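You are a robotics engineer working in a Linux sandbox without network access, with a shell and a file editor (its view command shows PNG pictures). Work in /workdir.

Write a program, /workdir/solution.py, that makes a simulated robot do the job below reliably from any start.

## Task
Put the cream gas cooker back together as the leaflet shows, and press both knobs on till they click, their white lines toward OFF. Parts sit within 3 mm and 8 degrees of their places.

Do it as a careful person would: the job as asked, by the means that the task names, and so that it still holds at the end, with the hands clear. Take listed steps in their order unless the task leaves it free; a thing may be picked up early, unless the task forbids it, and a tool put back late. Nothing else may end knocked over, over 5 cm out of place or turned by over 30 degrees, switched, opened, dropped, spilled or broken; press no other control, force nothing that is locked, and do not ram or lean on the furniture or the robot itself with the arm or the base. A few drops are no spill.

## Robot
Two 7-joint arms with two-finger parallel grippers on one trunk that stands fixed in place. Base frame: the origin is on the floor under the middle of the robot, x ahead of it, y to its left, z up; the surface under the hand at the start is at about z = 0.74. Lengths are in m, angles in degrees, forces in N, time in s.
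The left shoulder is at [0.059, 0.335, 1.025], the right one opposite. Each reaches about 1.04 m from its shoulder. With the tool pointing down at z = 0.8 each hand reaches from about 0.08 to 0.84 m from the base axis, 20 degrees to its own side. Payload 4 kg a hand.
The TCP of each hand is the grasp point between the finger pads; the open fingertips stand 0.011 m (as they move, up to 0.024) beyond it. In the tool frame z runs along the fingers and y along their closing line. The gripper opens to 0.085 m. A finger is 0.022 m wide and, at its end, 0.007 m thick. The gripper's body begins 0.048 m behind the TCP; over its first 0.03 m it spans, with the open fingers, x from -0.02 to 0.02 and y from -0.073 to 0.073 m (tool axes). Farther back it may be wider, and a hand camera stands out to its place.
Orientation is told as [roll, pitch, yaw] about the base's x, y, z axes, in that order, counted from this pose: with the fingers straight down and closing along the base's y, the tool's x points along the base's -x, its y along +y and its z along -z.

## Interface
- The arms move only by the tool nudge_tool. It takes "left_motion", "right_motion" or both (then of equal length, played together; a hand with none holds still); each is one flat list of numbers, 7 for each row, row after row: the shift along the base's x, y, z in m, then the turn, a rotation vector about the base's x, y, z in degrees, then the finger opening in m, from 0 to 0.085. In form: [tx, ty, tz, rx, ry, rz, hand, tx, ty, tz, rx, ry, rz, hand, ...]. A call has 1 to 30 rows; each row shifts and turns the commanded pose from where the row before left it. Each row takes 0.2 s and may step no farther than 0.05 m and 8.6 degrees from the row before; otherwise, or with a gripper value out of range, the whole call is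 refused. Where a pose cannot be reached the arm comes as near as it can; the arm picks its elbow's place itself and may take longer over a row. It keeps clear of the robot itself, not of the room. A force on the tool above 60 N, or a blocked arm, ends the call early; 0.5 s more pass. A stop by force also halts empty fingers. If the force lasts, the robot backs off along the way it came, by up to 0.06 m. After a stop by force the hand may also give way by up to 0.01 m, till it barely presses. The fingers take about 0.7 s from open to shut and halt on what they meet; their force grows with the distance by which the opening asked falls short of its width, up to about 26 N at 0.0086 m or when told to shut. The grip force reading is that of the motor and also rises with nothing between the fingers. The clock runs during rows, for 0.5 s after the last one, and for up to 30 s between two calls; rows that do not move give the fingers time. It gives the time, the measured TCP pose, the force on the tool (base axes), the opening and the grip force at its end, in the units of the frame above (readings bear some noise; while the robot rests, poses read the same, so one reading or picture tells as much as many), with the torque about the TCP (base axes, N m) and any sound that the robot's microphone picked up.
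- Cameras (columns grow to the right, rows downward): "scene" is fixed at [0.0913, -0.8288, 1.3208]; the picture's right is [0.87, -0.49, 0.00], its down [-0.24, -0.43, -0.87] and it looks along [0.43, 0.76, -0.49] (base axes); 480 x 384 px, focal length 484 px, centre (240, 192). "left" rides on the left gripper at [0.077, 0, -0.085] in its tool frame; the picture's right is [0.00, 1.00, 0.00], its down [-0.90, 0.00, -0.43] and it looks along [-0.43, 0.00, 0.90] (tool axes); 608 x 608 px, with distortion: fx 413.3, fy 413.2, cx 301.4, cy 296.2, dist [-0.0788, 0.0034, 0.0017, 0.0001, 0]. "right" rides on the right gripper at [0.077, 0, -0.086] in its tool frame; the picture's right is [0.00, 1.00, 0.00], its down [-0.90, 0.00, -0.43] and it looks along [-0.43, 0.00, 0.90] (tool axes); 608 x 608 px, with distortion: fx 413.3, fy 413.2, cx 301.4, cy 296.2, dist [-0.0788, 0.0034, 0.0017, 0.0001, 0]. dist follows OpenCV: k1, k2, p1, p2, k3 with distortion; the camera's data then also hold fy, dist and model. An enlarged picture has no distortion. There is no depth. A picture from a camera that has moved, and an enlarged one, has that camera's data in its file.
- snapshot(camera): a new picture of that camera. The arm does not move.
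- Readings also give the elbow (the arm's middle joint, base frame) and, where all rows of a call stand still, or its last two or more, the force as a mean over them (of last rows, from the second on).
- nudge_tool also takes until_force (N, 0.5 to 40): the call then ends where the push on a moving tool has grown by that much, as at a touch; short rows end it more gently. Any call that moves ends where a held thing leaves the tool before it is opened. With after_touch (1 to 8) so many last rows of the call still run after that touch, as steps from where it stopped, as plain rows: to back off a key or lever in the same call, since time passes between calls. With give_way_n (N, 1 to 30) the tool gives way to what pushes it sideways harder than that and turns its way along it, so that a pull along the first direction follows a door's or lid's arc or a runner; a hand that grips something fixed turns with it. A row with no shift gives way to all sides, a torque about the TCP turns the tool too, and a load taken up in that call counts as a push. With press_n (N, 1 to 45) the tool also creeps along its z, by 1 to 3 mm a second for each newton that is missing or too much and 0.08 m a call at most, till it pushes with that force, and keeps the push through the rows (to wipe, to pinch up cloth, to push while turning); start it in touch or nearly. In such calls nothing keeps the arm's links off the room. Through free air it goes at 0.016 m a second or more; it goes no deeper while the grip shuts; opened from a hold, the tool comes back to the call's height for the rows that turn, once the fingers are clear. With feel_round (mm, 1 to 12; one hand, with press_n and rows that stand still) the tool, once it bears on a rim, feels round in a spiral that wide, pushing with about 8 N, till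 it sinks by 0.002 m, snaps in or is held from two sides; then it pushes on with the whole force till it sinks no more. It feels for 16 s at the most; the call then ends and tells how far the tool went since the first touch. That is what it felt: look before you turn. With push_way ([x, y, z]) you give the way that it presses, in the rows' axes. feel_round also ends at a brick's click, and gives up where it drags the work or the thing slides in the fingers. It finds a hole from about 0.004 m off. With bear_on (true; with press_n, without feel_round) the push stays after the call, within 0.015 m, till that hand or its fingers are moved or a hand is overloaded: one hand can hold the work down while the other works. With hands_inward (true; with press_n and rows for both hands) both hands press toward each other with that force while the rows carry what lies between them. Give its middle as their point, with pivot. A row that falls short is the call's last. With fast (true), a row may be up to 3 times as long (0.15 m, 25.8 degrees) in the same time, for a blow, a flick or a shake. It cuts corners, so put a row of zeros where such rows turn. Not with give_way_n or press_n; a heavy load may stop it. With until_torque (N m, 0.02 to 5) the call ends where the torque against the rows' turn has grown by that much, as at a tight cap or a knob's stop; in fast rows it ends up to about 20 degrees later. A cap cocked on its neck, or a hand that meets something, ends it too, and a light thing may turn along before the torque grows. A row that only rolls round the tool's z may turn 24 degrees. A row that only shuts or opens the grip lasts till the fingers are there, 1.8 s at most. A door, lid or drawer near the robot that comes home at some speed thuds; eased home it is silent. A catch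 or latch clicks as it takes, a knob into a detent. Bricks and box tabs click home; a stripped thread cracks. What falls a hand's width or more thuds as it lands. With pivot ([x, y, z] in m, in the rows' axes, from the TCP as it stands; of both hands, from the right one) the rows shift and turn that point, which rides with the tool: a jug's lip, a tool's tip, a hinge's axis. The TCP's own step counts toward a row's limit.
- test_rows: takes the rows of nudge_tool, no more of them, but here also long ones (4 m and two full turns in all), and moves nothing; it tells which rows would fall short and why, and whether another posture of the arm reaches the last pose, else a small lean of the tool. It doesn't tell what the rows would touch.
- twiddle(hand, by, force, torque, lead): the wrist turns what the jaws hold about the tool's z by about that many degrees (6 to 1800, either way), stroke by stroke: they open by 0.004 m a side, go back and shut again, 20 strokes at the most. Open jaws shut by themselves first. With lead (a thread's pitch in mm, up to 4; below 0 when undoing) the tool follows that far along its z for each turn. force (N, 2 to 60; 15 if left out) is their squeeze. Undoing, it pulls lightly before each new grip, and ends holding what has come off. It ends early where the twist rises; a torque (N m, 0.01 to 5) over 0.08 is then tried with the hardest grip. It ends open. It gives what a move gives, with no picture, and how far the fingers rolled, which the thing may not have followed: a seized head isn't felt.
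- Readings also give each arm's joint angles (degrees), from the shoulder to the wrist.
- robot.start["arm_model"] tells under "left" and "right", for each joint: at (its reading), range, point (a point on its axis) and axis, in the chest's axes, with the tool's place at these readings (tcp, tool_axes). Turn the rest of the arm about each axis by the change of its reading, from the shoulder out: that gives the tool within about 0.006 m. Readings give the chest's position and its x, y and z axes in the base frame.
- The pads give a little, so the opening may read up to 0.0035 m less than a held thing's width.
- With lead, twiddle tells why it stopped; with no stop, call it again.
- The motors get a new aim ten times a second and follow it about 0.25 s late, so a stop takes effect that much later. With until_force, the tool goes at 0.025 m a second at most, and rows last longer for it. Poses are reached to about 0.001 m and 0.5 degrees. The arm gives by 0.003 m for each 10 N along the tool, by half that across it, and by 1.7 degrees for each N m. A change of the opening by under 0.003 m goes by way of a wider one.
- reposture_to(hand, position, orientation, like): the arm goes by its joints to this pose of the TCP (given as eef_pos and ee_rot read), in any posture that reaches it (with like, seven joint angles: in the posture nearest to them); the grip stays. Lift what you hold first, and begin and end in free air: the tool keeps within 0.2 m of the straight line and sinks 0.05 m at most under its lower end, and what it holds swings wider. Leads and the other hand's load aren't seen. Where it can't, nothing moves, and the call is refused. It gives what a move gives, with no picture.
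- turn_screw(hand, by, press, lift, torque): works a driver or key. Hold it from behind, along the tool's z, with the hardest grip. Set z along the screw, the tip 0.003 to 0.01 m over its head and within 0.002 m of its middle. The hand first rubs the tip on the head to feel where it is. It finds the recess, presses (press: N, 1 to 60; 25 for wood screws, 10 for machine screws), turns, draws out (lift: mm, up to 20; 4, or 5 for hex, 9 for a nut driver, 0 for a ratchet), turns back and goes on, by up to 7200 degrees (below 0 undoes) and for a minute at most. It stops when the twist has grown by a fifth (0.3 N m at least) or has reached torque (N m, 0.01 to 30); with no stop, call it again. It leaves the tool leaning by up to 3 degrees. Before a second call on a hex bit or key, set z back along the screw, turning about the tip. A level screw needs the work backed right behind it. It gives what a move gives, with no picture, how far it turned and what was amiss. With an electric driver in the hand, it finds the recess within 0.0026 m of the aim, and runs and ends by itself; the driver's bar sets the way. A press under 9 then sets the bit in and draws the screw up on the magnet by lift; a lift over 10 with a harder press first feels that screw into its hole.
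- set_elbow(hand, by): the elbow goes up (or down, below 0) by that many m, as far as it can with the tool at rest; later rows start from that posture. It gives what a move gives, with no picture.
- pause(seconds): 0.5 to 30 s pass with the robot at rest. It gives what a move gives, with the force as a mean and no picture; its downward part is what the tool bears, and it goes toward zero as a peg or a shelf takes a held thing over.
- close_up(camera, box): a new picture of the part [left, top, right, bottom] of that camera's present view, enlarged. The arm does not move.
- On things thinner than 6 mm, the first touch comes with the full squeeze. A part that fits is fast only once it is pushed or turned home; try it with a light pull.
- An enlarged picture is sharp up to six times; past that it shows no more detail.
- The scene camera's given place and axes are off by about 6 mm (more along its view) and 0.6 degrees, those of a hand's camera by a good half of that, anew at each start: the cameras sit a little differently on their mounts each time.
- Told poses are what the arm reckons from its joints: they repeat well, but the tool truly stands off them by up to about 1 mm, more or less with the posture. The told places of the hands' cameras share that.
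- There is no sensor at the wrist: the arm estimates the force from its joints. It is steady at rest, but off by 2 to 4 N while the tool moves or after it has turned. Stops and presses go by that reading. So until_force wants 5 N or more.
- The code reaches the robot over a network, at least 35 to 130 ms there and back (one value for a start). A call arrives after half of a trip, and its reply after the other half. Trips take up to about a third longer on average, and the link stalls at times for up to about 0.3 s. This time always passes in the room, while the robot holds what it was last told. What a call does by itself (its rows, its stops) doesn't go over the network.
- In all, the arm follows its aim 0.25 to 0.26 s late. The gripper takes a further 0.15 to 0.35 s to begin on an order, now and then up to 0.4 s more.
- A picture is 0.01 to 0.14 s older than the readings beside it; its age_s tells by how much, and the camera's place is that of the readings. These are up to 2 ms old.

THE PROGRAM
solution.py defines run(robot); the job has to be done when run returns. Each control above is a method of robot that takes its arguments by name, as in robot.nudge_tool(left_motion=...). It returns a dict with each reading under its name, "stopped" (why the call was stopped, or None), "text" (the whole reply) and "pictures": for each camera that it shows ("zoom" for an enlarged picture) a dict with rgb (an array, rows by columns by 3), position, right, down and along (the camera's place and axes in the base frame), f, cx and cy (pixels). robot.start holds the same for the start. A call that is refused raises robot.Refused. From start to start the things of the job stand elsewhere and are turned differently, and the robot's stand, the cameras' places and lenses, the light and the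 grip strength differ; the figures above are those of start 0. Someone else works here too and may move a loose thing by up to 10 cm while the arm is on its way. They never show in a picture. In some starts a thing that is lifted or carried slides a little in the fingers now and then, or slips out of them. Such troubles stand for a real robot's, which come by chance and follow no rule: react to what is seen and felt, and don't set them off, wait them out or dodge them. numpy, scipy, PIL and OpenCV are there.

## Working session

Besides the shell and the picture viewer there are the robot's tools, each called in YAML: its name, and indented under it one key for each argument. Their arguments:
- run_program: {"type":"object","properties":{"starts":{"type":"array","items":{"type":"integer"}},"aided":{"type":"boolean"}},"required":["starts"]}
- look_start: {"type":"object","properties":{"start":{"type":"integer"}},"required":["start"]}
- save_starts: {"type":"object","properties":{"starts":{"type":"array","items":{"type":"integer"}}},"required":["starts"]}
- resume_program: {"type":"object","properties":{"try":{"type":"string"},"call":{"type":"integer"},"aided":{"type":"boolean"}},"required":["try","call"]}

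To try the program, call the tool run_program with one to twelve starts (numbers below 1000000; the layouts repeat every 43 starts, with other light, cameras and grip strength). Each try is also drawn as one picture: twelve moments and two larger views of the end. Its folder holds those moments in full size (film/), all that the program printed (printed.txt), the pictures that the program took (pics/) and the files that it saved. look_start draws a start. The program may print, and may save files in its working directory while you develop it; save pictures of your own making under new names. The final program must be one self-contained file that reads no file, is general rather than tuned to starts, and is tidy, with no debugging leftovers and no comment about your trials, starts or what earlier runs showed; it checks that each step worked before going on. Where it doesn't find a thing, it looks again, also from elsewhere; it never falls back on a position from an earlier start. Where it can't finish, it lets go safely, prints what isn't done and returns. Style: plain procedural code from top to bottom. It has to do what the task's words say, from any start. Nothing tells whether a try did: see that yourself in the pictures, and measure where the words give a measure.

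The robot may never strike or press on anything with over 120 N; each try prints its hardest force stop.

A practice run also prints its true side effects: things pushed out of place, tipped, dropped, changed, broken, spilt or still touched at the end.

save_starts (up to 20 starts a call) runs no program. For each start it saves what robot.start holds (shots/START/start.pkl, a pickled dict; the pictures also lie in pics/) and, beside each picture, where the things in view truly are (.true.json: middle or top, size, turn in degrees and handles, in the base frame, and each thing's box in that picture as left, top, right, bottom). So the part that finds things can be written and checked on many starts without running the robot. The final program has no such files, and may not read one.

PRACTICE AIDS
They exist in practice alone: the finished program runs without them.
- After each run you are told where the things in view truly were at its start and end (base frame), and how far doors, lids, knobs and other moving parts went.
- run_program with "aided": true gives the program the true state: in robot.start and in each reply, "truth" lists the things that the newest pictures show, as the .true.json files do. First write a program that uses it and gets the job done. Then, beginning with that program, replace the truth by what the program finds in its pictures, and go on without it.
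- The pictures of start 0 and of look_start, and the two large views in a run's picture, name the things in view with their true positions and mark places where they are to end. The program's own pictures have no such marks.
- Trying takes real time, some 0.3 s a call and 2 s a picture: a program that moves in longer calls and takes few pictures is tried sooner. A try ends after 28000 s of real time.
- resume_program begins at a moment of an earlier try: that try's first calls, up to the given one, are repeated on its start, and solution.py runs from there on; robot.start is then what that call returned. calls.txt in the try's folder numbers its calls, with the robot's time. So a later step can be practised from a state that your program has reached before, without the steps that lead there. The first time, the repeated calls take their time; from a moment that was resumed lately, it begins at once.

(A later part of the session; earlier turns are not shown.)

```bash
cd /workdir/dev; sed -n 1,480p sol.py
```

```text
"""Reassemble the gas cooker: drip rings, crowns, caps, pan supports, knobs.

Poses are 4 x 4 matrices. A thing's frame lies at the middle of its foot, the cooker's on its top
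between the burners. A hand's frame lies at the TCP, with z toward the wrist, y along the closing
line and the camera on the -x side. Shapes are written in mm, all else in m and degrees.
"""
import itertools
import re
from types import SimpleNamespace

import cv2
import numpy as np
from scipy.optimize import least_squares
from scipy.spatial.transform import Rotation

MM = 0.001
TABLE = 0.74
HOB = TABLE + 0.055                         # height of the cooker's top
CARRY = HOB + 0.072                         # height that clears the whole cooker
SIDE = {"left": 1, "right": -1}
CAMERA = np.array([-0.077, 0, 0.085])       # in the hand's frame
SHOULDER = np.array([0.059, 0.329, 1.027])
UPPER_ARM, FOREARM, HAND = 0.42, 0.314, 0.31
EASY_REACH = 0.58                           # how far ahead a hand can lean to all sides
PARKED = (0.38, 0.36, 1.02, 0, 0, 90)       # the left hand out of the way
PLAY = 0.018                                # how much wider than a part the fingers open
TOO_MUCH = 10                               # the cost that rules a move out

# Where to look on either side of the cooker, in its frame; the likeliest group comes first.
SEARCH_SPOTS = [[(0, 0.36)], [(-0.19, 0.1)], [(0.17, 0.36), (-0.17, 0.36)],
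                [(0.12, 0.08), (-0.03, 0.1), (0.32, 0.38), (0, 0.45)]]


# ---------------------------------------------------------------- poses

def pose(x=0.0, y=0.0, z=0.0, roll=0.0, pitch=0.0, yaw=0.0):
    T = np.eye(4)
    T[:3, :3] = Rotation.from_euler("xyz", [roll, pitch, yaw], degrees=True).as_matrix()
    T[:3, 3] = x, y, z
    return T


def numbers(T):
    """The inverse of pose(): x, y, z, roll, pitch, yaw."""
    angles = np.arctan2([T[2, 1], -T[2, 0], T[1, 0]], [T[2, 2], np.hypot(*T[:2, 0]), T[0, 0]])
    return np.r_[T[:3, 3], np.degrees(angles)]


def offset(change):
    """The pose made of a shift and a rotation vector in radians."""
    T = np.eye(4)
    T[:3, :3] = Rotation.from_rotvec(change[3:6]).as_matrix()
    T[:3, 3] = change[:3]
    return T


def raised(T, height):
    T = T.copy()
    T[..., 2, 3] += height
    return T


def transform(T, points):
    return np.asarray(points) @ T[:3, :3].T + T[:3, 3]


def relative(frame, T):
    return np.linalg.solve(frame, T)


def tilt(T):
    return np.degrees(np.arccos(np.clip(T[2, 2], -1, 1)))


def apart(A, B):
    return np.linalg.norm(A[:2, 3] - B[:2, 3])


def unit(v):
    return v / np.maximum(np.linalg.norm(v, axis=-1, keepdims=True), 1e-12)


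def wrap(angle, period=360):
    return (angle + period / 2) % period - period / 2


# ---------------------------------------------------------------- shapes
# An edge sample is four vectors: point, tangent, and the normals of the two faces that meet there.

def circle(radius, z, count=36):
    a = np.arange(count) * 2 * np.pi / count
    return np.c_[radius * np.cos(a), radius * np.sin(a), np.full(count, z)]


def grid(xs, ys, zs):
    return np.array(list(itertools.product(xs, ys, zs)), float)


def turned_edges(profile, x=0, y=0):
    """Edge samples of a round body; its (r, z) profile runs outward, then up, then inward."""
    profile = np.array(profile, float)
    count = int(np.clip(3 * profile[:, 0].max(), 20, 72))
    runs = np.diff(profile, axis=0)
    normals = [circle(dz, -dr, count) for dr, dz in unit(runs)]
    tangent = np.cross([0, 0, 1], circle(1, 0, count))
    facet = tangent * np.tan(np.pi / count)
    samples = [np.stack([circle(r, z, count), tangent, a, b], 1)
               for (r, z), a, b in zip(profile[1:], normals, normals[1:])]
    for start, run, normal in zip(profile, runs, normals):
        steps = int(abs(run[1]) / 3)
        for k in range(steps):
            points = circle(*(start + run * (k + 0.5) / steps), count)
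            samples.append(np.stack([points, circle(*unit(run), count), normal - facet, normal + facet], 1))
    samples = np.concatenate(samples)
    samples[:, 0] += x, y, 0
    return samples


def box_edges(box, rounding, spacing):
    low, high = np.array(box[0::2]) + 0.25 * rounding, np.array(box[1::2]) - 0.25 * rounding
    axes, samples = np.eye(3), []
    for (i, j, k), a, b in itertools.product([(0, 1, 2), (1, 2, 0), (2, 0, 1)], (-1, 1), (-1, 1)):
        steps = int((high[i] - low[i]) / spacing)
        for step in range(steps):
            share = axes[i] * (step + 0.5) / steps + axes[j] * (a > 0) + axes[k] * (b > 0)
            samples.append([low + share * (high - low), axes[i], a * axes[j], b * axes[k]])
    return np.array(samples).reshape(-1, 4, 3)


def shape(colour, edges, inside, outside, boxes=(), tubes=(), creases=False, yaws=(0,), **sizes):
    """Boxes are (x0, x1, y0, y1, z0, z1), tubes (x, y, r0, r1, z0, z1). The points inside show
    the colour from above and those outside do not; creases tells whether inner edges show.
    A part is gripped across its width, with the fingertips down at the height tips."""
    edges = np.concatenate(edges)
    edges[:, 0] *= MM
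    return dict(colour=colour, edges=edges, inside=np.vstack(inside) * MM, outside=np.vstack(outside) * MM,
                boxes=np.array(boxes) * MM, tubes=np.array(tubes) * MM, creases=creases, yaws=yaws,
                **{name: size * MM for name, size in sizes.items()})


def ring_shape():
    profile = [(20.7, 0), (55.5, 0), (58, 17.5), (55, 17.5), (52.3, 2), (20.7, 2), (20.7, 0)]
    return shape("sharp", [turned_edges(profile)], [circle(21, 2), circle(56, 18, 60)],
                 [circle(11, 2), circle(31, 2), circle(66, 18)],
                 tubes=[(0, 0, 20.7, 55, 0, 2), (0, 0, 55, 56, 0, 17.5)], creases=True,
                 radius=58, height=18, width=6, tips=4.4)


def crown_shape(radius, bore):
    profile = [(bore, 0), (radius, 0), (radius, 20), (bore, 20), (bore, 1.5), (bore + 1.5, 0)]
    return shape("brass", [turned_edges(profile)], [circle(radius - 5, 20)], [circle(radius + 9, 20)],
                 tubes=[(0, 0, bore, radius, 0, 20)], creases=True,
                 radius=radius, height=20, width=2 * radius, tips=4)


def cap_shape(radius, spigot):
    profile = [(0, 0), (spigot - 1.5, 0), (spigot, 1.5), (spigot, 7), (radius, 7), (radius, 13.8),
               (radius - 0.6, 14.8), (radius - 2, 15.4), (0, 16)]
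    return shape("dark", [turned_edges(profile)], [circle(radius - 5, 16), circle(8, 16)], [circle(radius + 8, 16)],
                 tubes=[(0, 0, -1, spigot - 1, 0, 7), (0, 0, -radius, radius, 7, 14.8)],
                 radius=radius, height=16, width=2 * radius, tips=4.5, spigot=spigot)


def knob_shape(with_line):
    profile = [(0, 0), (8, 0), (16, 0), (15.9, 12), (15.2, 20.3), (14.7, 21.3), (13.2, 22), (0, 22)]
    line = box_edges((-14, -1.65, -1.3, 1.3, 22, 22.4), 0, 0.5)
    edges = [turned_edges(profile), line[(line[:, 0, 2] > 22) & with_line]]
    return shape("green", edges, [circle(10, 22), circle(5, 22)], [circle(25, 22)], creases=with_line,
                 tubes=[(0, 0, -16, 16, 0, 12), (0, 0, -15, 15, 0, 21.5)], radius=16, height=22, width=32, tips=4)


def support_shape():
    bars = []
    for x0, x1, y0, y1, z0, z1 in [(65, 71, -71, 71, 22, 32), (65, 71, -3, 3, 31, 43), (23, 71, -3, 3, 42, 51)]:
        bars += [(x0, x1, y0, y1, z0, z1), (-x1, -x0, y0, y1, z0, z1),
                 (y0, y1, x0, x1, z0, z1), (y0, y1, -x1, -x0, z0, z1)]
    feet = list(itertools.product((-68, 68), repeat=2))
    edges = [box_edges(bar, 0.8, 6) for bar in bars]
    edges += [turned_edges([(0, 0), (2.5, 0), (3.8, 2), (3.8, 22)], x, y) for x, y in feet]
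    quarters = [pose(yaw=yaw) for yaw in (0, 90, 180, 270)]
    inside = np.vstack([grid([68], range(-66, 67, 6), [29]), grid(range(27, 70, 4), [0], [48])])
    outside = np.vstack([grid([56, 80], [-48, -36, -24, 24, 36, 48], [29]), grid([25, 35, 45], [-12, 12], [48])])
    return shape("dark", edges, [transform(T, inside) for T in quarters], [transform(T, outside) for T in quarters],
                 boxes=bars, tubes=[(x, y, -4, 4, 1, 22) for x, y in feet], yaws=range(-45, 45, 6),
                 radius=100, height=51, width=6, tips=38)


def cooker_shape():
    body = (-150, 85, -170, 170, -50, -1.8)
    edges, tubes = [box_edges(body, 2, 15)], []
    for y, stub in ((83, 15), (-83, 11)):
        edges.append(turned_edges([(20, 2), (20, 4.5), (18.5, 6), (stub, 6), (stub, 16), (stub - 2, 18),
                                   (stub - 4, 18), (stub - 4, 17)], 0, y))
        edges.append(turned_edges([(9, 1), (9, 3), (3, 3), (3, 13), (2, 14), (0, 14)], -113, y))
        tubes += [(0, y, -20, 19, 0, 5.5), (0, y, -stub, stub - 0.5, 0, 17),
                  (-113, y, -8, 8, 0, 2.5), (-113, y, -3, 3, 0, 13.5)]
        for dx, dy in itertools.product((-68, 68), repeat=2):
            edges.append(turned_edges([(10, 0), (9, 0), (9, 6), (6.8, 6), (6, 4.2)], dx, y + dy))
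            tubes.append((dx, y + dy, 6.8, 9, 0, 6))
    inside = [grid(range(-140, 80, 12), [-160, 160], [0]), grid([-140, 76], range(-160, 161, 12), [0])]
    outside = [grid(range(-140, 80, 12), [-182, 182], [0]), grid([-161, 97], range(-160, 161, 12), [0])]
    return shape("pale", edges, inside, outside, [body], tubes, creases=True, yaws=range(-24, 25, 4), radius=230)


def leaflet_shape():
    """The card leans back from its lower edge, whose middle is the origin."""
    inside = [grid([z / 2], np.linspace(-200, 200, 21), [z]) for z in (10, 50, 90)]
    outside = [grid([z / 2], [-240, -230, -220, 220, 230, 240], [z]) for z in (10, 50, 90)]
    outside.append(grid([-10], range(-200, 201, 10), [0]))
    return shape("pale", [np.zeros((0, 4, 3))], inside, outside, yaws=range(-21, 22, 3), radius=330,
                 boxes=[(z / 2 - 5, 195, -215, 215, 0, z + 10) for z in range(0, 270, 20)])


SHAPES = {"drip ring": ring_shape(), "large crown": crown_shape(28, 15.6), "small crown": crown_shape(22, 11.6),
          "large cap": cap_shape(30, 15), "small cap": cap_shape(24, 11), "pan support": support_shape(),
          "knob": knob_shape(False), "knob and line": knob_shape(True),
          "cooker": cooker_shape(), "leaflet": leaflet_shape()}

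# The leaflet's steps in order: each part with its seat in the cooker's frame.
STEPS = [(kind, pose(x * MM, y * MM, z * MM)) for kind, x, y, z in [
    ("drip ring", 0, -83, 0), ("drip ring", 0, 83, 0), ("small crown", 0, -83, 6), ("large crown", 0, 83, 6),
    ("small cap", 0, -83, 19), ("large cap", 0, 83, 19), ("pan support", 0, 83, 0), ("pan support", 0, -83, 0),
    ("knob", -113, -83, 3), ("knob", -113, 83, 3)]]


def distance(kind, T, points):
    """Signed distance of points from a thing that stands at T."""
    x, y, z = np.moveaxis((points - T[:3, 3]) @ T[:3, :3], -1, 0).astype(np.float32)
    gaps = [[np.maximum(x0 - x, x - x1), np.maximum(y0 - y, y - y1), np.maximum(z0 - z, z - z1)]
            for x0, x1, y0, y1, z0, z1 in SHAPES[kind]["boxes"].tolist()]
    for cx, cy, r0, r1, z0, z1 in SHAPES[kind]["tubes"].tolist():
        r = np.hypot(x - cx, y - cy)
        gaps.append([r0 - r, r - r1, np.maximum(z0 - z, z - z1)])
    gaps = np.array(gaps)
    return (np.linalg.norm(np.maximum(gaps, 0), axis=1) + np.minimum(gaps.max(1), 0)).min(0)


def is_small(kind):
    """Whether a part fits between the fingers as a whole."""
    return SHAPES[kind]["radius"] < 0.04


def middle_of(kind, T):
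    return transform(T, (0, 0, SHAPES[kind]["height"] / 2))


def turned_over(kind):
    return pose(z=SHAPES[kind]["height"], roll=180)


def on_its_side(kind, slant=90):
    form = SHAPES[kind]
    return pose(z=form["radius"] * np.sin(np.radians(slant)), pitch=slant) @ pose(z=-form["height"] / 2)


def fingertip(opening):
    """How far the fingertips stand beyond the TCP; they swing on links."""
    return np.sqrt(0.05715 ** 2 - (opening / 2 - 0.0055) ** 2) - 0.0326


def hand_blocks(opening):
    """The hand as blocks, each given by its lower and its upper rectangle (x0, x1, y0, y1, z)."""
    y, z = opening / 2 / MM, -fingertip(opening) / MM
    finger = np.array([[(-11, 11, y, y + 7.5, z), (-11, 11, y, y + 7.5, z + 38)],
                       [(-8, 8, y + 7, y + 14, z + 5), (-8, 8, y + 7, y + 15, z + 38)],
                       [(-14, 14, y, y + 18, z + 36), (-14, 14, y, y + 31, z + 46)],
                       [(-19, 19, y, y + 14, z + 41), (-19, 19, 6, 22, 80)],
                       [(-14, 14, y + 10, y + 33, z + 46), (-14, 14, 38, 64 + y / 4, 72 + y * 0.6)]])
    body = [[(-20, 20, -26, 26, 48), (-20, 20, -45, 45, 85)],
            [(-38, 58, -40, 40, 85), (-45, 58, -45, 45, 135)],
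            [(-80, 46, -46, 46, 135), (-46, 46, -46, 46, 310)],
            [(-102, -56, -21, 21, 78), (-106, -50, -21, 21, 125)]]
    return np.concatenate([finger, finger * (1, 1, -1, -1, 1), body]) * MM


def block_points(block, counts=(2, 2, 2)):
    return np.vstack([grid(np.linspace(x0, x1, counts[0]), np.linspace(y0, y1, counts[1]), [z])
                      for x0, x1, y0, y1, z in np.linspace(*block, counts[2])])


# ---------------------------------------------------------------- pictures

def project(view, points):
    x, y, depth = np.moveaxis((points - view["pose"][:3, 3]) @ view["pose"][:3, :3], -1, 0)
    depth = np.maximum(depth, np.hypot(x, y) / 1.6 + 1e-9)
    x, y = x / depth, y / depth
    k1, k2, p1, p2, k3 = view["dist"]
    r2 = x * x + y * y
    gain = 1 + r2 * (k1 + r2 * (k2 + r2 * k3))
    bent = [x * gain + 2 * p1 * x * y + p2 * (r2 + 2 * x * x), y * gain + 2 * p2 * x * y + p1 * (r2 + 2 * y * y)]
    return np.stack(bent, -1) * view["focal"] + view["centre"]


def sample(image, pixels):
    found = cv2.remap(image, np.float32(pixels).reshape(len(pixels), -1, 2), None, cv2.INTER_LINEAR)
    return found.reshape(pixels.shape[:-1] + image.shape[2:])


def make_view(picture, mount, hand_pose, opening):
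    """A picture with its camera, its colour measures and a mask of what the hand leaves free."""
    told = pose(*picture["position"])
    told[:3, :3] = Rotation.from_matrix(np.transpose([picture[k] for k in ("right", "down", "along")])).as_matrix()
    rgb = cv2.GaussianBlur(np.float32(picture["rgb"]), (0, 0), 0.8)
    r, g, b = np.moveaxis(np.log(rgb + 6), -1, 0)
    light, yellow = (r + g + b) / 3, (r + g) / 2 - b
    sharp = 10 * cv2.GaussianBlur(np.minimum(np.hypot(*np.gradient(light)), 0.12), (0, 0), 1.5)
    view = dict(told=told, pose=told @ mount, hand=hand_pose, dist=picture.get("dist", np.zeros(5)),
                focal=np.array([picture["f"], picture.get("fy", picture["f"])]),
                centre=np.array([picture["cx"], picture["cy"]]) - 0.5,
                rgb=rgb, dark=-light, brass=yellow + 0.4 * light, green=2.5 * (g - r), sharp=sharp,
                pale=0.6 * light - 3 * (r - g) - 0.7 * yellow)
    free = np.ones(light.shape, np.uint8)
    for block in hand_blocks(opening)[:11]:
        corners = project(view, transform(hand_pose, block_points(block)))
        cv2.fillConvexPoly(free, cv2.convexHull(np.int32(corners)), 0)
    view["free"] = np.float32(cv2.erode(free, np.ones((11, 11)), borderValue=0))
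    for colour in ("dark", "brass", "green", "sharp", "pale"):
        view[colour] -= np.median(view[colour][free > 0])
    return view


def edges_in_view(view, kind, T, hiders):
    """A thing's edge samples that a view shows: points, tangents, outward ways, whether they are
    its outline, and their share of those that a free view would show."""
    edges = SHAPES[kind]["edges"]
    eye = relative(T, view["pose"])[:3, 3]
    sight = unit(eye - edges[:, 0])
    facing = np.einsum("nij,nj->ni", edges[:, 2:], sight)
    rim = facing.prod(1) < 0
    crease = (facing.min(1) > 0.15) & (np.einsum("ni,ni->n", edges[:, 2], edges[:, 3]) < 0.75)
    keep = rim | (crease & SHAPES[kind]["creases"])
    edges, sight, rim = edges[keep], sight[keep], rim[keep]
    outward = unit(edges[:, 2] + edges[:, 3])
    rays = sight[:, None] * np.r_[1:12:1.5, 12:90:3][:, None] * MM
    long_rays = sight[:, None] * np.r_[4:140:4, 140:320:30][:, None] * MM
    starts = (edges[:, 0] + outward * 0.8 * MM)[:, None]
    outline = rim & (distance(kind, np.eye(4), starts - rays).min(1) > 0)
    keep = (distance(kind, np.eye(4), starts + rays).min(1) > 0) & (outline | SHAPES[kind]["creases"])
    total = keep.sum()
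    keep &= sample(view["free"], project(view, transform(T, edges[:, 0]))) > 0.99
    for other, place in hiders:
        if apart(T, place) < SHAPES[kind]["radius"] + SHAPES[other]["radius"] + 0.06:
            keep[keep] = distance(other, place, transform(T, (starts + long_rays)[keep])).min(1) > 1.2 * MM
    return edges[keep, 0], edges[keep, 1], outward[keep], outline[keep], keep.sum() / max(total, 1)


def match_edges(view, kind, T, samples, reach, frame):
    """Look across each sample, up to reach pixels, for an edge in the picture. Gives the offsets,
    whether there is one, and how the offsets change as the thing shifts and turns in a frame."""
    points, tangents, outward, outline, _ = samples
    pixels = project(view, transform(T, points))
    slopes = (project(view, transform(T, points[:, None] + np.eye(3) * 1e-4)) - pixels[:, None]) / 1e-4
    across = unit(np.einsum("ni,nij->nj", tangents, slopes))[:, ::-1] * (1, -1)
    across *= np.where(np.einsum("ni,nij,nj->n", outward, slopes, across) < 0, -1, 1)[:, None]
    steps = np.arange(-reach - 2.5, reach + 2.6, 0.5)
    lines = pixels[:, None] + steps[:, None] * across[:, None]
    rgb, colour = sample(view["rgb"], lines), sample(view[SHAPES[kind]["colour"]], lines)
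    contrast = np.linalg.norm(rgb[:, 6:-2] - rgb[:, 2:-6], axis=2)
    before, peak, after = contrast[:, :-2], contrast[:, 1:-1], contrast[:, 2:]
    drop = colour[:, 1:-9] - colour[:, 9:-1]
    strength = peak / (rgb[:, 5:-5].mean(2) + 25)
    if SHAPES[kind]["colour"] in ("dark", "brass", "green"):
        strength = np.where(outline[:, None], drop / 2, strength)
    merit = np.sqrt(np.maximum(strength, 0)) * (strength > 0.07) * (peak >= before) * (peak > after)
    merit = merit * np.exp(-(steps[5:-5] / reach) ** 2) * (sample(view["free"], lines)[:, 5:-5] > 0)
    best = np.arange(len(points)), merit.argmax(1)
    bend = np.minimum(before[best] + after[best] - 2 * peak[best], -1e-6)
    offsets = steps[5:-5][best[1]] + np.clip(0.25 * (before[best] - after[best]) / bend, -0.25, 0.25)
    inner = relative(frame, T)
    by_shift = np.einsum("nij,nj->ni", slopes, across) @ inner[:3, :3].T
    return offsets, merit[best] > 0, np.c_[by_shift, np.cross(transform(inner, points), by_shift)]


# How far a fit may stray from its guess: x, y, z in m, then turns about them in radians.
FLAT = np.array([0.02, 0.02, 1e-5, 1e-5, 1e-5, 0.2])
NEAR = np.array([0.002, 0.002, 0.001, 0.005, 0.005, 0.01])
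ROUGH = np.array([0.01, 0.01, 0.01, 0.02, 0.02, 0.1])
FREE = np.array([0.03, 0.03, 0.04, 0.3, 0.3, 0.3])
IN_HAND = np.array([0.004, 0.0015, 0.004, 0.03, 0.03, 0.05])


def fit(views, kind, guess, freedom, hiders=(), reach=12, frame=None):
    """Draw a thing's edges onto those in the views, moving it in a frame (an upright one, if none is
    given). Gives its pose, the share of the edges in view that match, and the largest share of the
    thing that a view shows."""
    frame = pose(*guess[:3, 3]) if frame is None else frame
    change, T, match, shown = np.zeros(6), guess, 0.0, 0.0
    for step, span in enumerate(np.maximum(np.round(np.geomspace(reach, 1.2, 10)), 2)):
        if step % 4 == 0:
            samples = [edges_in_view(view, kind, T, hiders) for view in views]
            shown = max(s[4] for s in samples)
        found = [match_edges(view, kind, T, s, span, frame @ offset(change))
                 for view, s in zip(views, samples) if len(s[0]) > 12]
        if not found:
            return guess, 0.0, 0.0
        offsets, valid, slopes = (np.concatenate(column) for column in zip(*found))
        match = np.mean(valid & (abs(offsets) < 1))
        if step == 5 and valid.mean() < 0.4:
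            break
        update = np.zeros(6)
        for scale in (span / 2, span / 4, span / 5):
            weighted = slopes.T * valid / (1 + ((offsets - slopes @ update) / scale) ** 2) ** 2 / (2 * scale) ** 2
            update = np.linalg.solve(weighted @ slopes + np.diag(freedom ** -2.0),
                                     weighted @ offsets - change / freedom ** 2)
        change += update
        T = frame @ offset(change) @ relative(frame, guess)
    return T, match, shown


def candidates(views, form, level, count, beyond=0.0):
    """The likeliest poses of a shape that stands at a height, going by its colour from above."""
    cell = 0.003
    xs, ys = np.arange(0.12, 1.1, cell), np.arange(-0.69, 0.69, cell)
    marks = np.vstack([form["inside"], form["outside"]])
    weights = np.r_[[1 / len(form["inside"])] * len(form["inside"]), [-1 / len(form["outside"])] * len(form["outside"])]
    half = int(np.hypot(*marks[:, :2].T).max() / cell) + 1
    scores = np.zeros((len(form["yaws"]), len(xs), len(ys)))
    for z in np.unique(marks[:, 2]):
        plane = np.stack(np.meshgrid(xs, ys, [level + z], indexing="ij"), -1)[:, :, 0]
        total, cover = 0, 0
        for view in views:
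            pixels, colour = project(view, plane), np.clip(view[form["colour"]], -0.8, 1.2)
            total, cover = total + sample(colour * view["free"], pixels), cover + sample(view["free"], pixels)
        for score, yaw in zip(scores, form["yaws"]):
            kernel, here = np.zeros((2 * half + 1,) * 2, np.float32), marks[:, 2] == z
            cells = np.round(transform(pose(yaw=yaw), marks[here])[:, :2] / cell).astype(int) + half
            np.add.at(kernel, tuple(cells.T), weights[here])
            score += cv2.filter2D(total / np.maximum(cover, 1), -1, kernel, borderType=cv2.BORDER_CONSTANT)
    scores[:, xs < beyond] = 0
    found = []
    while len(found) < count and scores.max() > 0.12:
        k, i, j = np.unravel_index(scores.argmax(), scores.shape)
        found.append(pose(xs[i], ys[j], level, yaw=form["yaws"][k]))
        scores[:, max(i - 7, 0):i + 8, max(j - 7, 0):j + 8] = 0
    return found


def shades(view, T, rings):
    """The logarithm of red, green and blue along circles (r, z) round a part's axis, every 3 degrees."""
    points = np.stack([circle(r, z, 120) for r, z in rings]) * MM
    return np.log(6 + sample(view["rgb"], project(view, transform(T, points))))


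def wrong_way_round(view, kind, T):
    """Whether a crown's ports, a cap's spigot or a knob's line show at the other end than the pose has them."""
    form, eye = SHAPES[kind], relative(T, view["pose"])[:3, 3]
    if "crown" in kind:
        facing = (circle(1, 0, 120) * unit(eye - circle(form["radius"], 0.01, 120))).sum(1)
        side = facing > max(0.18, 0.6 * facing.max())
        light = shades(view, T, [(form["radius"] / MM, z) for z in (15, 5)])[..., 0]
        upper, lower = abs(light - (np.roll(light, 2, 1) + np.roll(light, -2, 1)) / 2)
        return side.sum() > 15 and (lower - upper)[side].mean() > 0.04
    if "cap" in kind and abs(unit(eye)[2]) > 0.5:
        rings = [(form["spigot"] / MM + r, 22.5 * (eye[2] > 0)) for r in np.arange(-6, 7, 0.5)]
        light = shades(view, T, rings)[..., :2].mean(2)
        grain = np.median(abs(light - np.roll(light, 8, 1)))
        light = cv2.blur(light.reshape(len(light), 10, -1).mean(2), (1, 3))
        shadow = (light[:-12] + light[12:]) / 2 - light[6:-6]
        return (np.median(shadow.max(0)) > 0.09 + 0.6 * grain) == (eye[2] > 0)
    return kind == "knob" and turn_to_line(view, T @ turned_over(kind), 0.5) is not None


def turn_to_line(view, T, contrast=0.25):
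    """A knob's pose turned so that its white line points along -x, or None if no line stands out so much."""
    red = shades(view, T, [(r, 22.4) for r in (5, 7, 9, 11)])[..., 0].mean(0)
    white = red - np.maximum(np.roll(red, 9), np.roll(red, -9))
    if white.max() < contrast or unit(relative(T, view["pose"])[:3, 3])[2] < 0.3:
        return None
    near = white.argmax() + np.arange(-8, 9)
    weights = np.maximum(white[near % 120] - white.max() / 2, 0)
    return T @ pose(yaw=3 * np.average(near, weights=weights) + 180)


def best_fit(views, kind, guesses, freedom, hiders=(), reach=12, frame=None, enough=0.8, doubt=0.7):
    """The first fit that matches well enough, else the best, the earlier guesses being the likelier.
    A knob's fit takes in its line. One that seems the wrong way round loses the share doubt of its match."""
    fits = []
    for guess in guesses:
        T, match, shown = fit(views, kind, guess, freedom, hiders, reach, frame)
        if kind == "knob" and match > 0.4:
```

```bash
cd /workdir/dev; sed -n 480,920p sol.py
```

```text
        if kind == "knob" and match > 0.4:
            facing = [unit(relative(T, view["pose"])[:3, 3])[2] for view in views]
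            turned = turn_to_line(views[np.argmax(facing)], T)
            if turned is not None:
                T, match, shown = fit(views, "knob and line", turned, np.r_[freedom[:5], 0.2], hiders, 5, frame)
            elif max(facing) > 0.5:
                match *= 1 - doubt
        match *= 1 - doubt * np.mean([wrong_way_round(view, kind, T) for view in views])
        fits.append((T, match, shown))
        if match > enough:
            return fits[-1]
    return fits[np.argmax([match - 0.004 * k for k, (_, match, _) in enumerate(fits)])]


# ---------------------------------------------------------------- reach and clearance

def mirrored(hand, poses):
    """The right arm is the mirror image of the left one, with the same joint readings."""
    mirror = np.diag([1, SIDE[hand], 1, 1])
    return mirror @ poses @ mirror


def postures(hand, poses):
    """Joint angles that reach hand poses with the elbow straight up, out of the way of walls."""
    poses = mirrored(hand, poses)
    x, y, z = (poses[:, :3, 3] + HAND * poses[:, :3, 2] - SHOULDER).T
    stretch = (x * x + y * y + z * z - UPPER_ARM ** 2 - FOREARM ** 2) / (2 * UPPER_ARM * FOREARM)
    elbow = np.arccos(np.clip(stretch, -1, 1))
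    lean = np.arctan2(np.hypot(x, y), z) - np.arctan2(FOREARM * np.sin(elbow), UPPER_ARM + FOREARM * np.cos(elbow))
    heading = np.arctan2(y, x)
    forearm = Rotation.from_euler("ZY", np.c_[heading, lean + elbow])
    wrist = (forearm.inv() * Rotation.from_matrix(poses[:, :3, :3] * (1, -1, -1))).as_euler("ZYZ")
    return np.degrees(np.c_[-heading, lean, np.zeros(len(poses)), elbow, wrist])


def hand_poses(hand, joints):
    upper = Rotation.from_euler("ZYZ", joints[:, :3] * (-1, 1, 1), degrees=True)
    forearm = upper * Rotation.from_euler("Y", joints[:, 3:4], degrees=True)
    wrist = forearm * Rotation.from_euler("ZYZ", joints[:, 4:], degrees=True)
    poses = np.tile(np.eye(4), (len(joints), 1, 1))
    poses[:, :3, :3] = wrist.as_matrix() * (1, -1, -1)
    elbow = SHOULDER + upper.apply([0, 0, UPPER_ARM])
    poses[:, :3, 3] = elbow + forearm.apply([0, 0, FOREARM]) + wrist.apply([0, 0, HAND])
    return mirrored(hand, poses)


def after_descent(joints, height):
    """The postures in which straight descents end; the arm makes them with the least joint motion."""
    for _ in range(3):
        poses = hand_poses("left", (joints[:, None] + np.eye(8, 7) * 0.001).reshape(-1, 7)).reshape(-1, 8, 16)
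        per_height = np.linalg.pinv((poses[:, :7] - poses[:, 7:]) / 0.001, 1e-3)[:, 11]
        joints = joints - per_height * height / 3
    return joints


def slack(joints):
    """About how many degrees the arm has to spare in each posture."""
    _, _, _, elbow, twist, bend, roll = joints.T
    return np.min([0.7 * (elbow - 16), 142 - elbow, 130 - abs(twist), 114 - bend, bend - 10, 170 - abs(roll)], 0)


def hand_points(opening):
    return np.vstack([block_points(block, (3, 3, 4)) for block in hand_blocks(opening)])


def clearance(things, poses, points):
    """For each hand pose, how near its points come to the things and the table, up to 0.03 m."""
    points = np.einsum("nij,kj->nki", poses[:, :3, :3], points) + poses[:, None, :3, 3]
    gaps = np.minimum(5 * (points[..., 2] - TABLE), 0.03)
    for kind, T in things:
        near = (abs(points - T[:3, 3]) < SHAPES[kind]["radius"] + 0.04).all(-1)
        gaps[near] = np.minimum(gaps[near], distance(kind, T, points[near]))
    return gaps.min(1)


def overhang(world, hand, joints, points):
    """For each posture, how far hand or elbow stand out to the side of the table, where a wall may be."""
    across = SIDE[hand] * relative(world.cooker, hand_poses(hand, joints))[:, 1]
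    heading, lean = np.radians(joints[:, :2].T)
    elbow = SHOULDER[1] - UPPER_ARM * np.sin(heading) * np.sin(lean) - max(SIDE[hand] * world.cooker[1, 3], 0)
    return np.maximum(np.maximum((across[:, :3] @ points.T + across[:, 3:]).max(1), elbow + 0.085) - 0.485, 0)


def strain(world, hand, poses, points, things, least=0.002, descent=0.0):
    """A cost for each hand pose, reached from so far above; TOO_MUCH or more where it is out of reach
    or too near to something, the parked arm included."""
    costs, above = np.full(len(poses), 2.0 * TOO_MUCH), raised(poses, descent)
    spare = np.minimum(slack(postures(hand, poses)), slack(postures(hand, above)))
    inward = -SIDE[hand] * poses[:, 1]
    good = (spare > 0) & (inward[:, 3] + np.maximum(HAND * inward[:, 2], -0.05) < PARKED[1] - 0.22)
    if good.any():
        joints = after_descent(postures(hand, above[good]), descent)
        gap = np.min([clearance(things, raised(poses[good], up), points) for up in {0, descent / 5, descent}], 0)
        costs[good] = (np.maximum(1 - np.minimum(spare[good], slack(joints)) / 15, 0) ** 2
                       + 3 * np.maximum(1 - gap / 0.013, 0) ** 2 + TOO_MUCH * (gap < least)
                       + (overhang(world, hand, joints, points) / 0.007) ** 2)
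    return costs


def obstacles(world, but=None):
    return [thing for thing in [("cooker", world.cooker)] + world.fixed + world.loose if thing is not but]


# ---------------------------------------------------------------- moving

def note(world, reply):
    world.readings.update(reply)
    world.heard += re.findall(r"snap|click|pop", " ".join(re.findall(r"heard: (.*)", reply["text"])))
    for line in reply["text"].split("\n"):  #DBG
        if re.search("heard|reach|stopped|back", line) and "as much as was asked" not in line: log(world, "  |", line[:200], *([mm(tool(world, world.busy))] if "left the" in line else []))  #DBG


def tool(world, hand):
    return pose(*world.readings[hand + "_eef_pos"], *world.readings[hand + "_ee_rot"])


def width(world, hand):
    return world.readings[hand + "_gripper_width"]


def holding(world, hand):
    return world.opening[hand] == 0 and width(world, hand) > 0.0015


def arrived(world, hand, goal):
    miss = abs(numbers(relative(goal, tool(world, hand))))
    return not world.readings["stopped"] and miss[:3].max() < 0.008 and miss[3:].max() < 3


def straight(world, hand, goal, step=0.02, **options):
    """Take the hand along a straight line, so far in each row. Tells whether it got there."""
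    start = tool(world, hand)
    shift = goal[:3, 3] - start[:3, 3]
    turn = Rotation.from_matrix(goal[:3, :3] @ start[:3, :3].T).as_rotvec(degrees=True)
    count = int(np.clip(np.ceil(max(np.linalg.norm(shift) / step, np.linalg.norm(turn) / 5)), 2, 30))
    row = [*(shift / count).tolist(), *(turn / count).tolist(), world.opening[hand]]
    note(world, world.robot.nudge_tool(**{hand + "_motion": row * count}, **options))
    return arrived(world, hand, goal)


def set_grip(world, hand, opening):
    world.opening[hand] = opening
    note(world, world.robot.nudge_tool(**{hand + "_motion": [0, 0, 0, 0, 0, 0, opening] * 2}))


def rise(world, hand, points):
    """Lift the hand till its points are above all that stands on the table or the cooker."""
    here = tool(world, hand)
    height = CARRY - transform(here, points)[:, 2].min()
    if height > 0.005:
        straight(world, hand, raised(here, height))


def route(world, hand, goal, points):
    """Stops on a free way to the goal, for an arm that goes from each to the next by its joints.
    A load stays well over the table."""
    start, end = np.array(world.readings[hand + "_joint angles"]), postures(hand, goal[None])[0]
    first, middle = tool(world, hand), hand_poses(hand, (start + end)[None] / 2)[0]
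    ways = [[goal]]
    for back, up in [(0, 0.04), (0.1, 0.02), (0.2, 0.02), (0.1, 0.08)]:
        near, half, far = (pose(-min(back, max(T[0, 3] - 0.42, 0)), 0, up) @ T for T in (first, middle, goal))
        inward = pose(0, -SIDE[hand] * 0.08)
        ways += [[half, goal], [near, far, goal], [inward @ half, goal], [inward @ near, inward @ far, goal]]

    def cost(stops):
        corners = np.vstack([start, postures(hand, np.array(stops))])
        joints = np.vstack([np.linspace(a, b, int(abs(b - a).max() / 8) + 8)[1:] for a, b in zip(corners, corners[1:])])
        poses = hand_poses(hand, joints)
        near_edge = np.maximum(world.cooker[0, 3] - 0.12 - poses[:, 0, 3], 0).sum() * holding(world, hand)
        return (len(poses) / 30 + 3 * near_edge + max(5 - slack(corners[1:]).min(), 0)
                + overhang(world, hand, joints, points).max() / 0.005
                + (1 - clearance(obstacles(world), poses, points).min() / 0.03) ** 2 * 4)

    return min(ways, key=cost)


def swing_to(world, hand, goal, splits=2):
    """Take the arm to a pose by its joints; a way that it refuses is split in two."""
    target, joints = numbers(goal).tolist(), postures(hand, goal[None])
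    try:
        note(world, world.robot.reposture_to(hand=hand, position=target[:3], orientation=target[3:],
                                             like=joints[0].tolist()))
    except world.robot.Refused:
        log(world, "!! refused", __import__("sys").exc_info()[1], mm(goal))  #DBG
        middle = hand_poses(hand, (joints + world.readings[hand + "_joint angles"]) / 2)[0]
        return splits > 0 and all(swing_to(world, hand, stop, splits - 1) for stop in (middle, goal))
    log(world, "  at", hand, mm(goal), "J", np.int32(world.readings[hand + "_joint angles"]), *([] if arrived(world, hand, goal) else ["FAILED", mm(tool(world, hand))]))  #DBG
    return arrived(world, hand, goal)


def travel(world, hand, goal, opening, load=np.zeros((0, 3))):
    """Take the hand, with the points of its load, through free air. Tells whether it got there."""
    if world.busy not in (None, hand):
        park(world)
    world.busy = hand
    for _ in range(2):
        rise(world, hand, np.vstack([hand_points(width(world, hand)), load]))
        if opening != world.opening[hand]:
            set_grip(world, hand, opening)
        if len(load) and not holding(world, hand):
            return False
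        stops = route(world, hand, goal, np.vstack([hand_points(width(world, hand)), load]))
        if all(swing_to(world, hand, stop) for stop in stops):
            return True
    return False


def park(world):
    """Take the busy hand out of the way."""
    hand = world.busy
    travel(world, hand, mirrored(hand, pose(*PARKED)), world.opening[hand])
    world.busy = None


# ---------------------------------------------------------------- looking

def snapshot(world, hand):
    reply = world.robot.snapshot(camera=hand)
    note(world, reply)
    world.npic = getattr(world, "npic", 0) + 1  #DBG
    log(world, "  pic", world.npic, hand, width(world, hand))  #DBG
    dump(world, hand)  #DBG
    return make_view(reply["pictures"][hand], world.mount[hand], tool(world, hand), width(world, hand))


def look_at(world, target, span, slant, yaw, hand=None):
    """A list with a view of a point from about that far, that slanted and with the hand about that
    far turned outward; it is empty if the hand can't get there."""
    hand = hand or ("left" if target[1] > world.cooker[1, 3] else "right")
    options = list(itertools.product((span, span - 0.06), range(0, 51, 10), range(0, 360, 15)))
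    sight = np.array([np.sin(np.radians(12)), 0, -np.cos(np.radians(12))])
    poses = np.array([pose(*target, 0, 12 - s, SIDE[hand] * y) @ pose(*(-CAMERA - d * sight)) for d, s, y in options])
    cost = np.array([(span - d) / 0.1 + abs(s - slant) / 20 + abs(wrap(y - yaw)) / 45 for d, s, y in options])
    cost += strain(world, hand, poses, hand_points(0.085), obstacles(world), 0.025)
    cost[poses[:, 2, 3] < CARRY + 0.01] = TOO_MUCH
    if cost.min() < TOO_MUCH and travel(world, hand, poses[cost.argmin()], 0.085):
        return [snapshot(world, hand)]
    return []


def fit_cooker(view, guess):
    guesses = [guess @ pose(*shift) for shift in np.vstack([np.zeros(3), np.eye(3), -np.eye(3)]) * 0.014]
    return best_fit([view], "cooker", guesses, ROUGH, reach=36, enough=0.65)


def find_cooker(world):
    """Find the cooker in the first pictures, or else in pictures from other places."""
    views = [make_view(world.robot.start["pictures"][hand], np.eye(4), tool(world, hand), 0.085) for hand in SIDE]
    for hand, x in [(None, None)] + list(itertools.product(SIDE, (0.4, 0.55))):
        if hand and travel(world, hand, pose(x, SIDE[hand] * 0.1, 1.08, yaw=SIDE[hand] * 20), 0.085):
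            views = [snapshot(world, hand)]
        for guess in candidates(views, SHAPES["cooker"], HOB, 3):
            T, match, shown = max((fit_cooker(view, guess) for view in views), key=lambda found: found[1] * found[2])
            if match > 0.5 and shown > 0.4:
                world.cooker = pose(*T[:2, 3], HOB, yaw=numbers(T)[5])
                return True
    return False


def calibrate(world, hand, views):
    """Work out how the hand's camera sits, from views of the cooker. Tells whether they agree."""
    marks, seen = grid([-0.113, -0.068, 0, 0.068], [-0.15, -0.083, 0, 0.083, 0.15], [0.008]), []
    for view in views:
        T, match, shown = fit_cooker(view, world.cooker)
        log(world, "  cooker", mm(T), round(match, 2), round(shown, 2))  #DBG
        pixels = project(view, transform(T, marks))
        free = sample(view["free"], pixels) > 0
        if match > 0.5 and shown > 0.5:
            seen.append((view, marks[free], pixels[free]))
    if len(seen) < 3:
        return False

    def misses(x):
        cooker = pose(x[6], x[7], HOB, yaw=x[8])
        rows = [project(dict(view, pose=view["told"] @ offset(x)), transform(cooker, points)) - pixels
                for view, points, pixels in seen]
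        return np.r_[np.vstack(rows).ravel(), x[:3] / 0.004, x[3:6] / 0.006]

    result = least_squares(misses, np.r_[np.zeros(6), numbers(world.cooker)[[0, 1, 5]]], loss="soft_l1", x_scale="jac")
    log(world, "CAL", hand, np.round(result.x[:3] * 1000, 1), np.round(np.degrees(result.x[3:6]), 2), np.round(result.x[6:], 4), result.fun.std().round(2))  #DBG
    world.mount[hand] = offset(result.x)
    world.cooker = pose(*result.x[6:8], HOB, yaw=result.x[8])
    for view in views:
        view["pose"] = view["told"] @ world.mount[hand]
    return np.median(abs(result.fun)) < 1


def study_cooker(world):
    """Look at the cooker from several sides with each hand, calibrate, and find the leaflet behind it."""
    all_views, places = [], []
    for hand, side in SIDE.items():
        views = []
        for x, y, span, slant, yaw in [(-0.03, 0, 0.27, 0, 170), (-0.03, 0.03, 0.32, 10, 90), (0.05, 0.05, 0.36, 40, 0),
                                       (-0.03, 0, 0.3, 20, 30), (-0.03, 0, 0.25, 10, 135), (-0.03, 0, 0.25, 10, 60)]:
            views += look_at(world, transform(world.cooker, (x, side * y, 0)), span, slant, yaw, hand)
            if len(views) >= 3 and calibrate(world, hand, views):
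                break
        else:
            return False
        all_views += views
        places.append(numbers(world.cooker))
    world.cooker = world.last = pose(*np.mean(places, 0))
    behind = world.cooker[0, 3] + 0.11
    world.fixed = [("leaflet", T) for T in candidates(all_views, SHAPES["leaflet"], TABLE, 1, behind)]
    log(world, "LEAFLET", [mm(relative(world.cooker, T @ pose(0.0965))) for _, T in world.fixed])  #DBG
    return True


def looks_like(view, kind, T):
    """Whether the colour at a pose is that of the part, and not that of another."""
    form = SHAPES[kind]
    inside, outside = (project(view, transform(T, form[side])) for side in ("inside", "outside"))
    inside, outside = (pixels[sample(view["free"], pixels) > 0.5] for pixels in (inside, outside))
    if min(len(inside), len(outside)) < 8:
        return False
    own, brass, green = (np.median(sample(view[colour], inside)) for colour in (form["colour"], "brass", "green"))
    return (own > np.percentile(sample(view[form["colour"]], outside), 35) + 0.2
            and (form["colour"] != "dark" or (brass < 0.3 and green < 1.1)))


def locate(world, view, kind, guess):
    """Fit a loose part whose height and tilt are known. Gives its pose and how well it matches:
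    0 if it is not there, None if the view can't tell."""
    least_match = 0.7 if kind == "knob" else 0.62
    least_shown = 0.75 if is_small(kind) else 0.55
    hiders = [thing for thing in obstacles(world) if np.linalg.norm(thing[1][:3, 3] - guess[:3, 3]) > 0.015]
    T, match, shown = best_fit([view], kind, [pose(d, d) @ guess for d in (0, 0.003, -0.003)], FLAT, hiders)
    if match < least_match and shown > least_shown and kind.endswith(("crown", "cap")):
        other_way = best_fit([view], kind, [guess @ turned_over(kind)], FLAT, hiders)
        if other_way[1] > match + 0.1:
            T, match, shown = other_way
    if shown < least_shown or unit(view["pose"][:3, 3] - T[:3, 3])[2] < 0.7:
        return guess, None
    if match > 0.45: log(world, "    loc", kind, mm(T), round(match, 2), round(shown, 2), looks_like(view, kind, T))  #DBG
    if not looks_like(view, kind, T):
        return guess, 0
    if match > least_match:
        return T, match
    return guess, None if match > 0.45 and apart(T, guess) < 0.004 else 0


def take_stock(world, view):
    """Bring the list of loose parts up to date with what a view shows."""
    old = world.loose  #DBG
    found = [(kind, *locate(world, view, kind, T)) for kind, T in world.loose]
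    found = [part for part in found if part[2] != 0]
    world.loose = [(kind, T) for kind, T, _ in found]
    for kind in dict(due(world)):
        for guess in candidates([view], SHAPES[kind], TABLE, 4):
            if all(apart(guess, T) > 0.015 for _, T, match in found if match and match > 0.8):
                T, match = locate(world, view, kind, guess)
                found += [(kind, T, match)] if match else []
    world.loose = []
    for kind, T, _ in sorted(found, key=lambda part: -(part[2] or 0)):
        if all(apart(T, other) > 0.02 for _, other in world.loose):
            world.loose.append((kind, T))
    for tag, A, B in (("  GONE", old, world.loose), ("  NEW", world.loose, old)):  #DBG
        for k, T in A:  #DBG
            if not any(k == k2 and apart(T, T2) < 0.004 for k2, T2 in B): log(world, tag, k, mm(T))  #DBG


def leaning(angle):
    return [pose(roll=angle), pose(roll=-angle), pose(pitch=angle), pose(pitch=-angle)]


def lying_ways(kind):
    """The poses in which a part may come to lie on a point of a surface."""
    if not is_small(kind):
        return [pose()] + leaning(15) + leaning(32)
    return [pose(), turned_over(kind)] + [pose(yaw=yaw) @ on_its_side(kind) for yaw in range(0, 360, 45)]


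def hover_gap(world, kind, T):
    """How far a part at T would float above what is under it; below 0 if it would be sunk in."""
    points = transform(T, SHAPES[kind]["edges"][:, 0])
    return min([points[:, 2].min() - TABLE] + [distance(*thing, points).min() for thing in obstacles(world)])


def is_new(world, kind, T):
    """Whether no known part of about this size lies at T."""
    return all(np.linalg.norm(middle_of(kind, T) - middle_of(other, place)) > 0.008 for other, place in obstacles(world)
               if abs(SHAPES[other]["radius"] - SHAPES[kind]["radius"]) < 0.01)


def fit_any_way(world, views, kind, spots, reach):
    """The best fit of a part with its middle near one of the spots, whichever way up it lies."""
    def rated(guess, spot):
        T, match, shown = best_fit(views, kind, [guess], FREE, obstacles(world), reach, spot)
        match *= min(2 * shown, 1) * any(looks_like(view, kind, T) for view in views) * is_new(world, kind, T)
        return T, match, match - abs(hover_gap(world, kind, T)) * 5 * len(views) ** 2 - tilt(T) / 5000

    fits = [rated(spot @ pose(*-middle_of(kind, way)) @ way, spot) for spot in spots for way in lying_ways(kind)]
    for count in (3, 1):
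        for T, match, _ in sorted(fits, key=lambda found: -found[1])[:count]:
            middle = pose(*middle_of(kind, T))
            if 0.25 < match < 0.9:
                fits += [rated(middle @ lean @ relative(middle, T), middle) for lean in [pose()] + leaning(14)]
    return max(fits, key=lambda found: found[2])[:2]


def find_stray(world, view, kind):
    """Look in a view for a part that lies tipped over or on the cooker, and measure it from two sides.
    Tells whether it is found."""
    form, eye = SHAPES[kind], view["pose"][:3, 3]
    if is_small(kind):
        size = form["radius"] / MM
        form = dict(form, inside=np.vstack([circle(size * 0.3, 10), circle(size * 0.75, 10)]) * MM,
                    outside=circle(size + 7, 10) * MM)
    known = [project(view, middle_of(other, T)) for other, T in world.fixed + world.loose
             if other.split()[-1] == kind.split()[-1]]
    spots = [raised(T, SHAPES[kind]["height"] / 2 + 0.004) for level in (TABLE, HOB, HOB + 0.035)
             for T in candidates([view], form, level, 3)]
    spots = [T for T in spots if all(np.linalg.norm(project(view, T[:3, 3]) - pixel) > 15 for pixel in known)
             and unit(eye - T[:3, 3])[2] > 0.7]
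    if not spots:
        return False
    T, match = fit_any_way(world, [view], kind, spots, 14)
    log(world, "  stray?", kind, mm(T), round(match, 2), len(spots))  #DBG
    views = []
    for needed, yaw in ((0.62, 45), (0.5, 180)):
        if match < needed or abs(hover_gap(world, kind, T)) > 0.035:
            return False
        views += look_at(world, middle_of(kind, T), 0.24 + SHAPES[kind]["radius"], 30, yaw)
        T, match = fit_any_way(world, [view] + views, kind, [pose(*middle_of(kind, T), yaw=numbers(T)[5])], 20)
        log(world, "!! stray", kind, mm(T), round(tilt(T)), round(match, 2), round(hover_gap(world, kind, T) * 1000, 1))  #DBG
    found = match > 0.55 and abs(hover_gap(world, kind, T)) < 0.005
    world.loose += [(kind, T)] if found else []
    return found


def forget(world, thing):
    world.loose = [other for other in world.loose if other is not thing]
    world.fixed = [other for other in world.fixed if other is not thing]


def due(world):
    """The steps whose seats are empty."""
    return [(kind, seat) for kind, seat in STEPS
            if not any(other == kind and apart(T, world.cooker @ seat) < 0.01 for other, T in world.fixed)]
```

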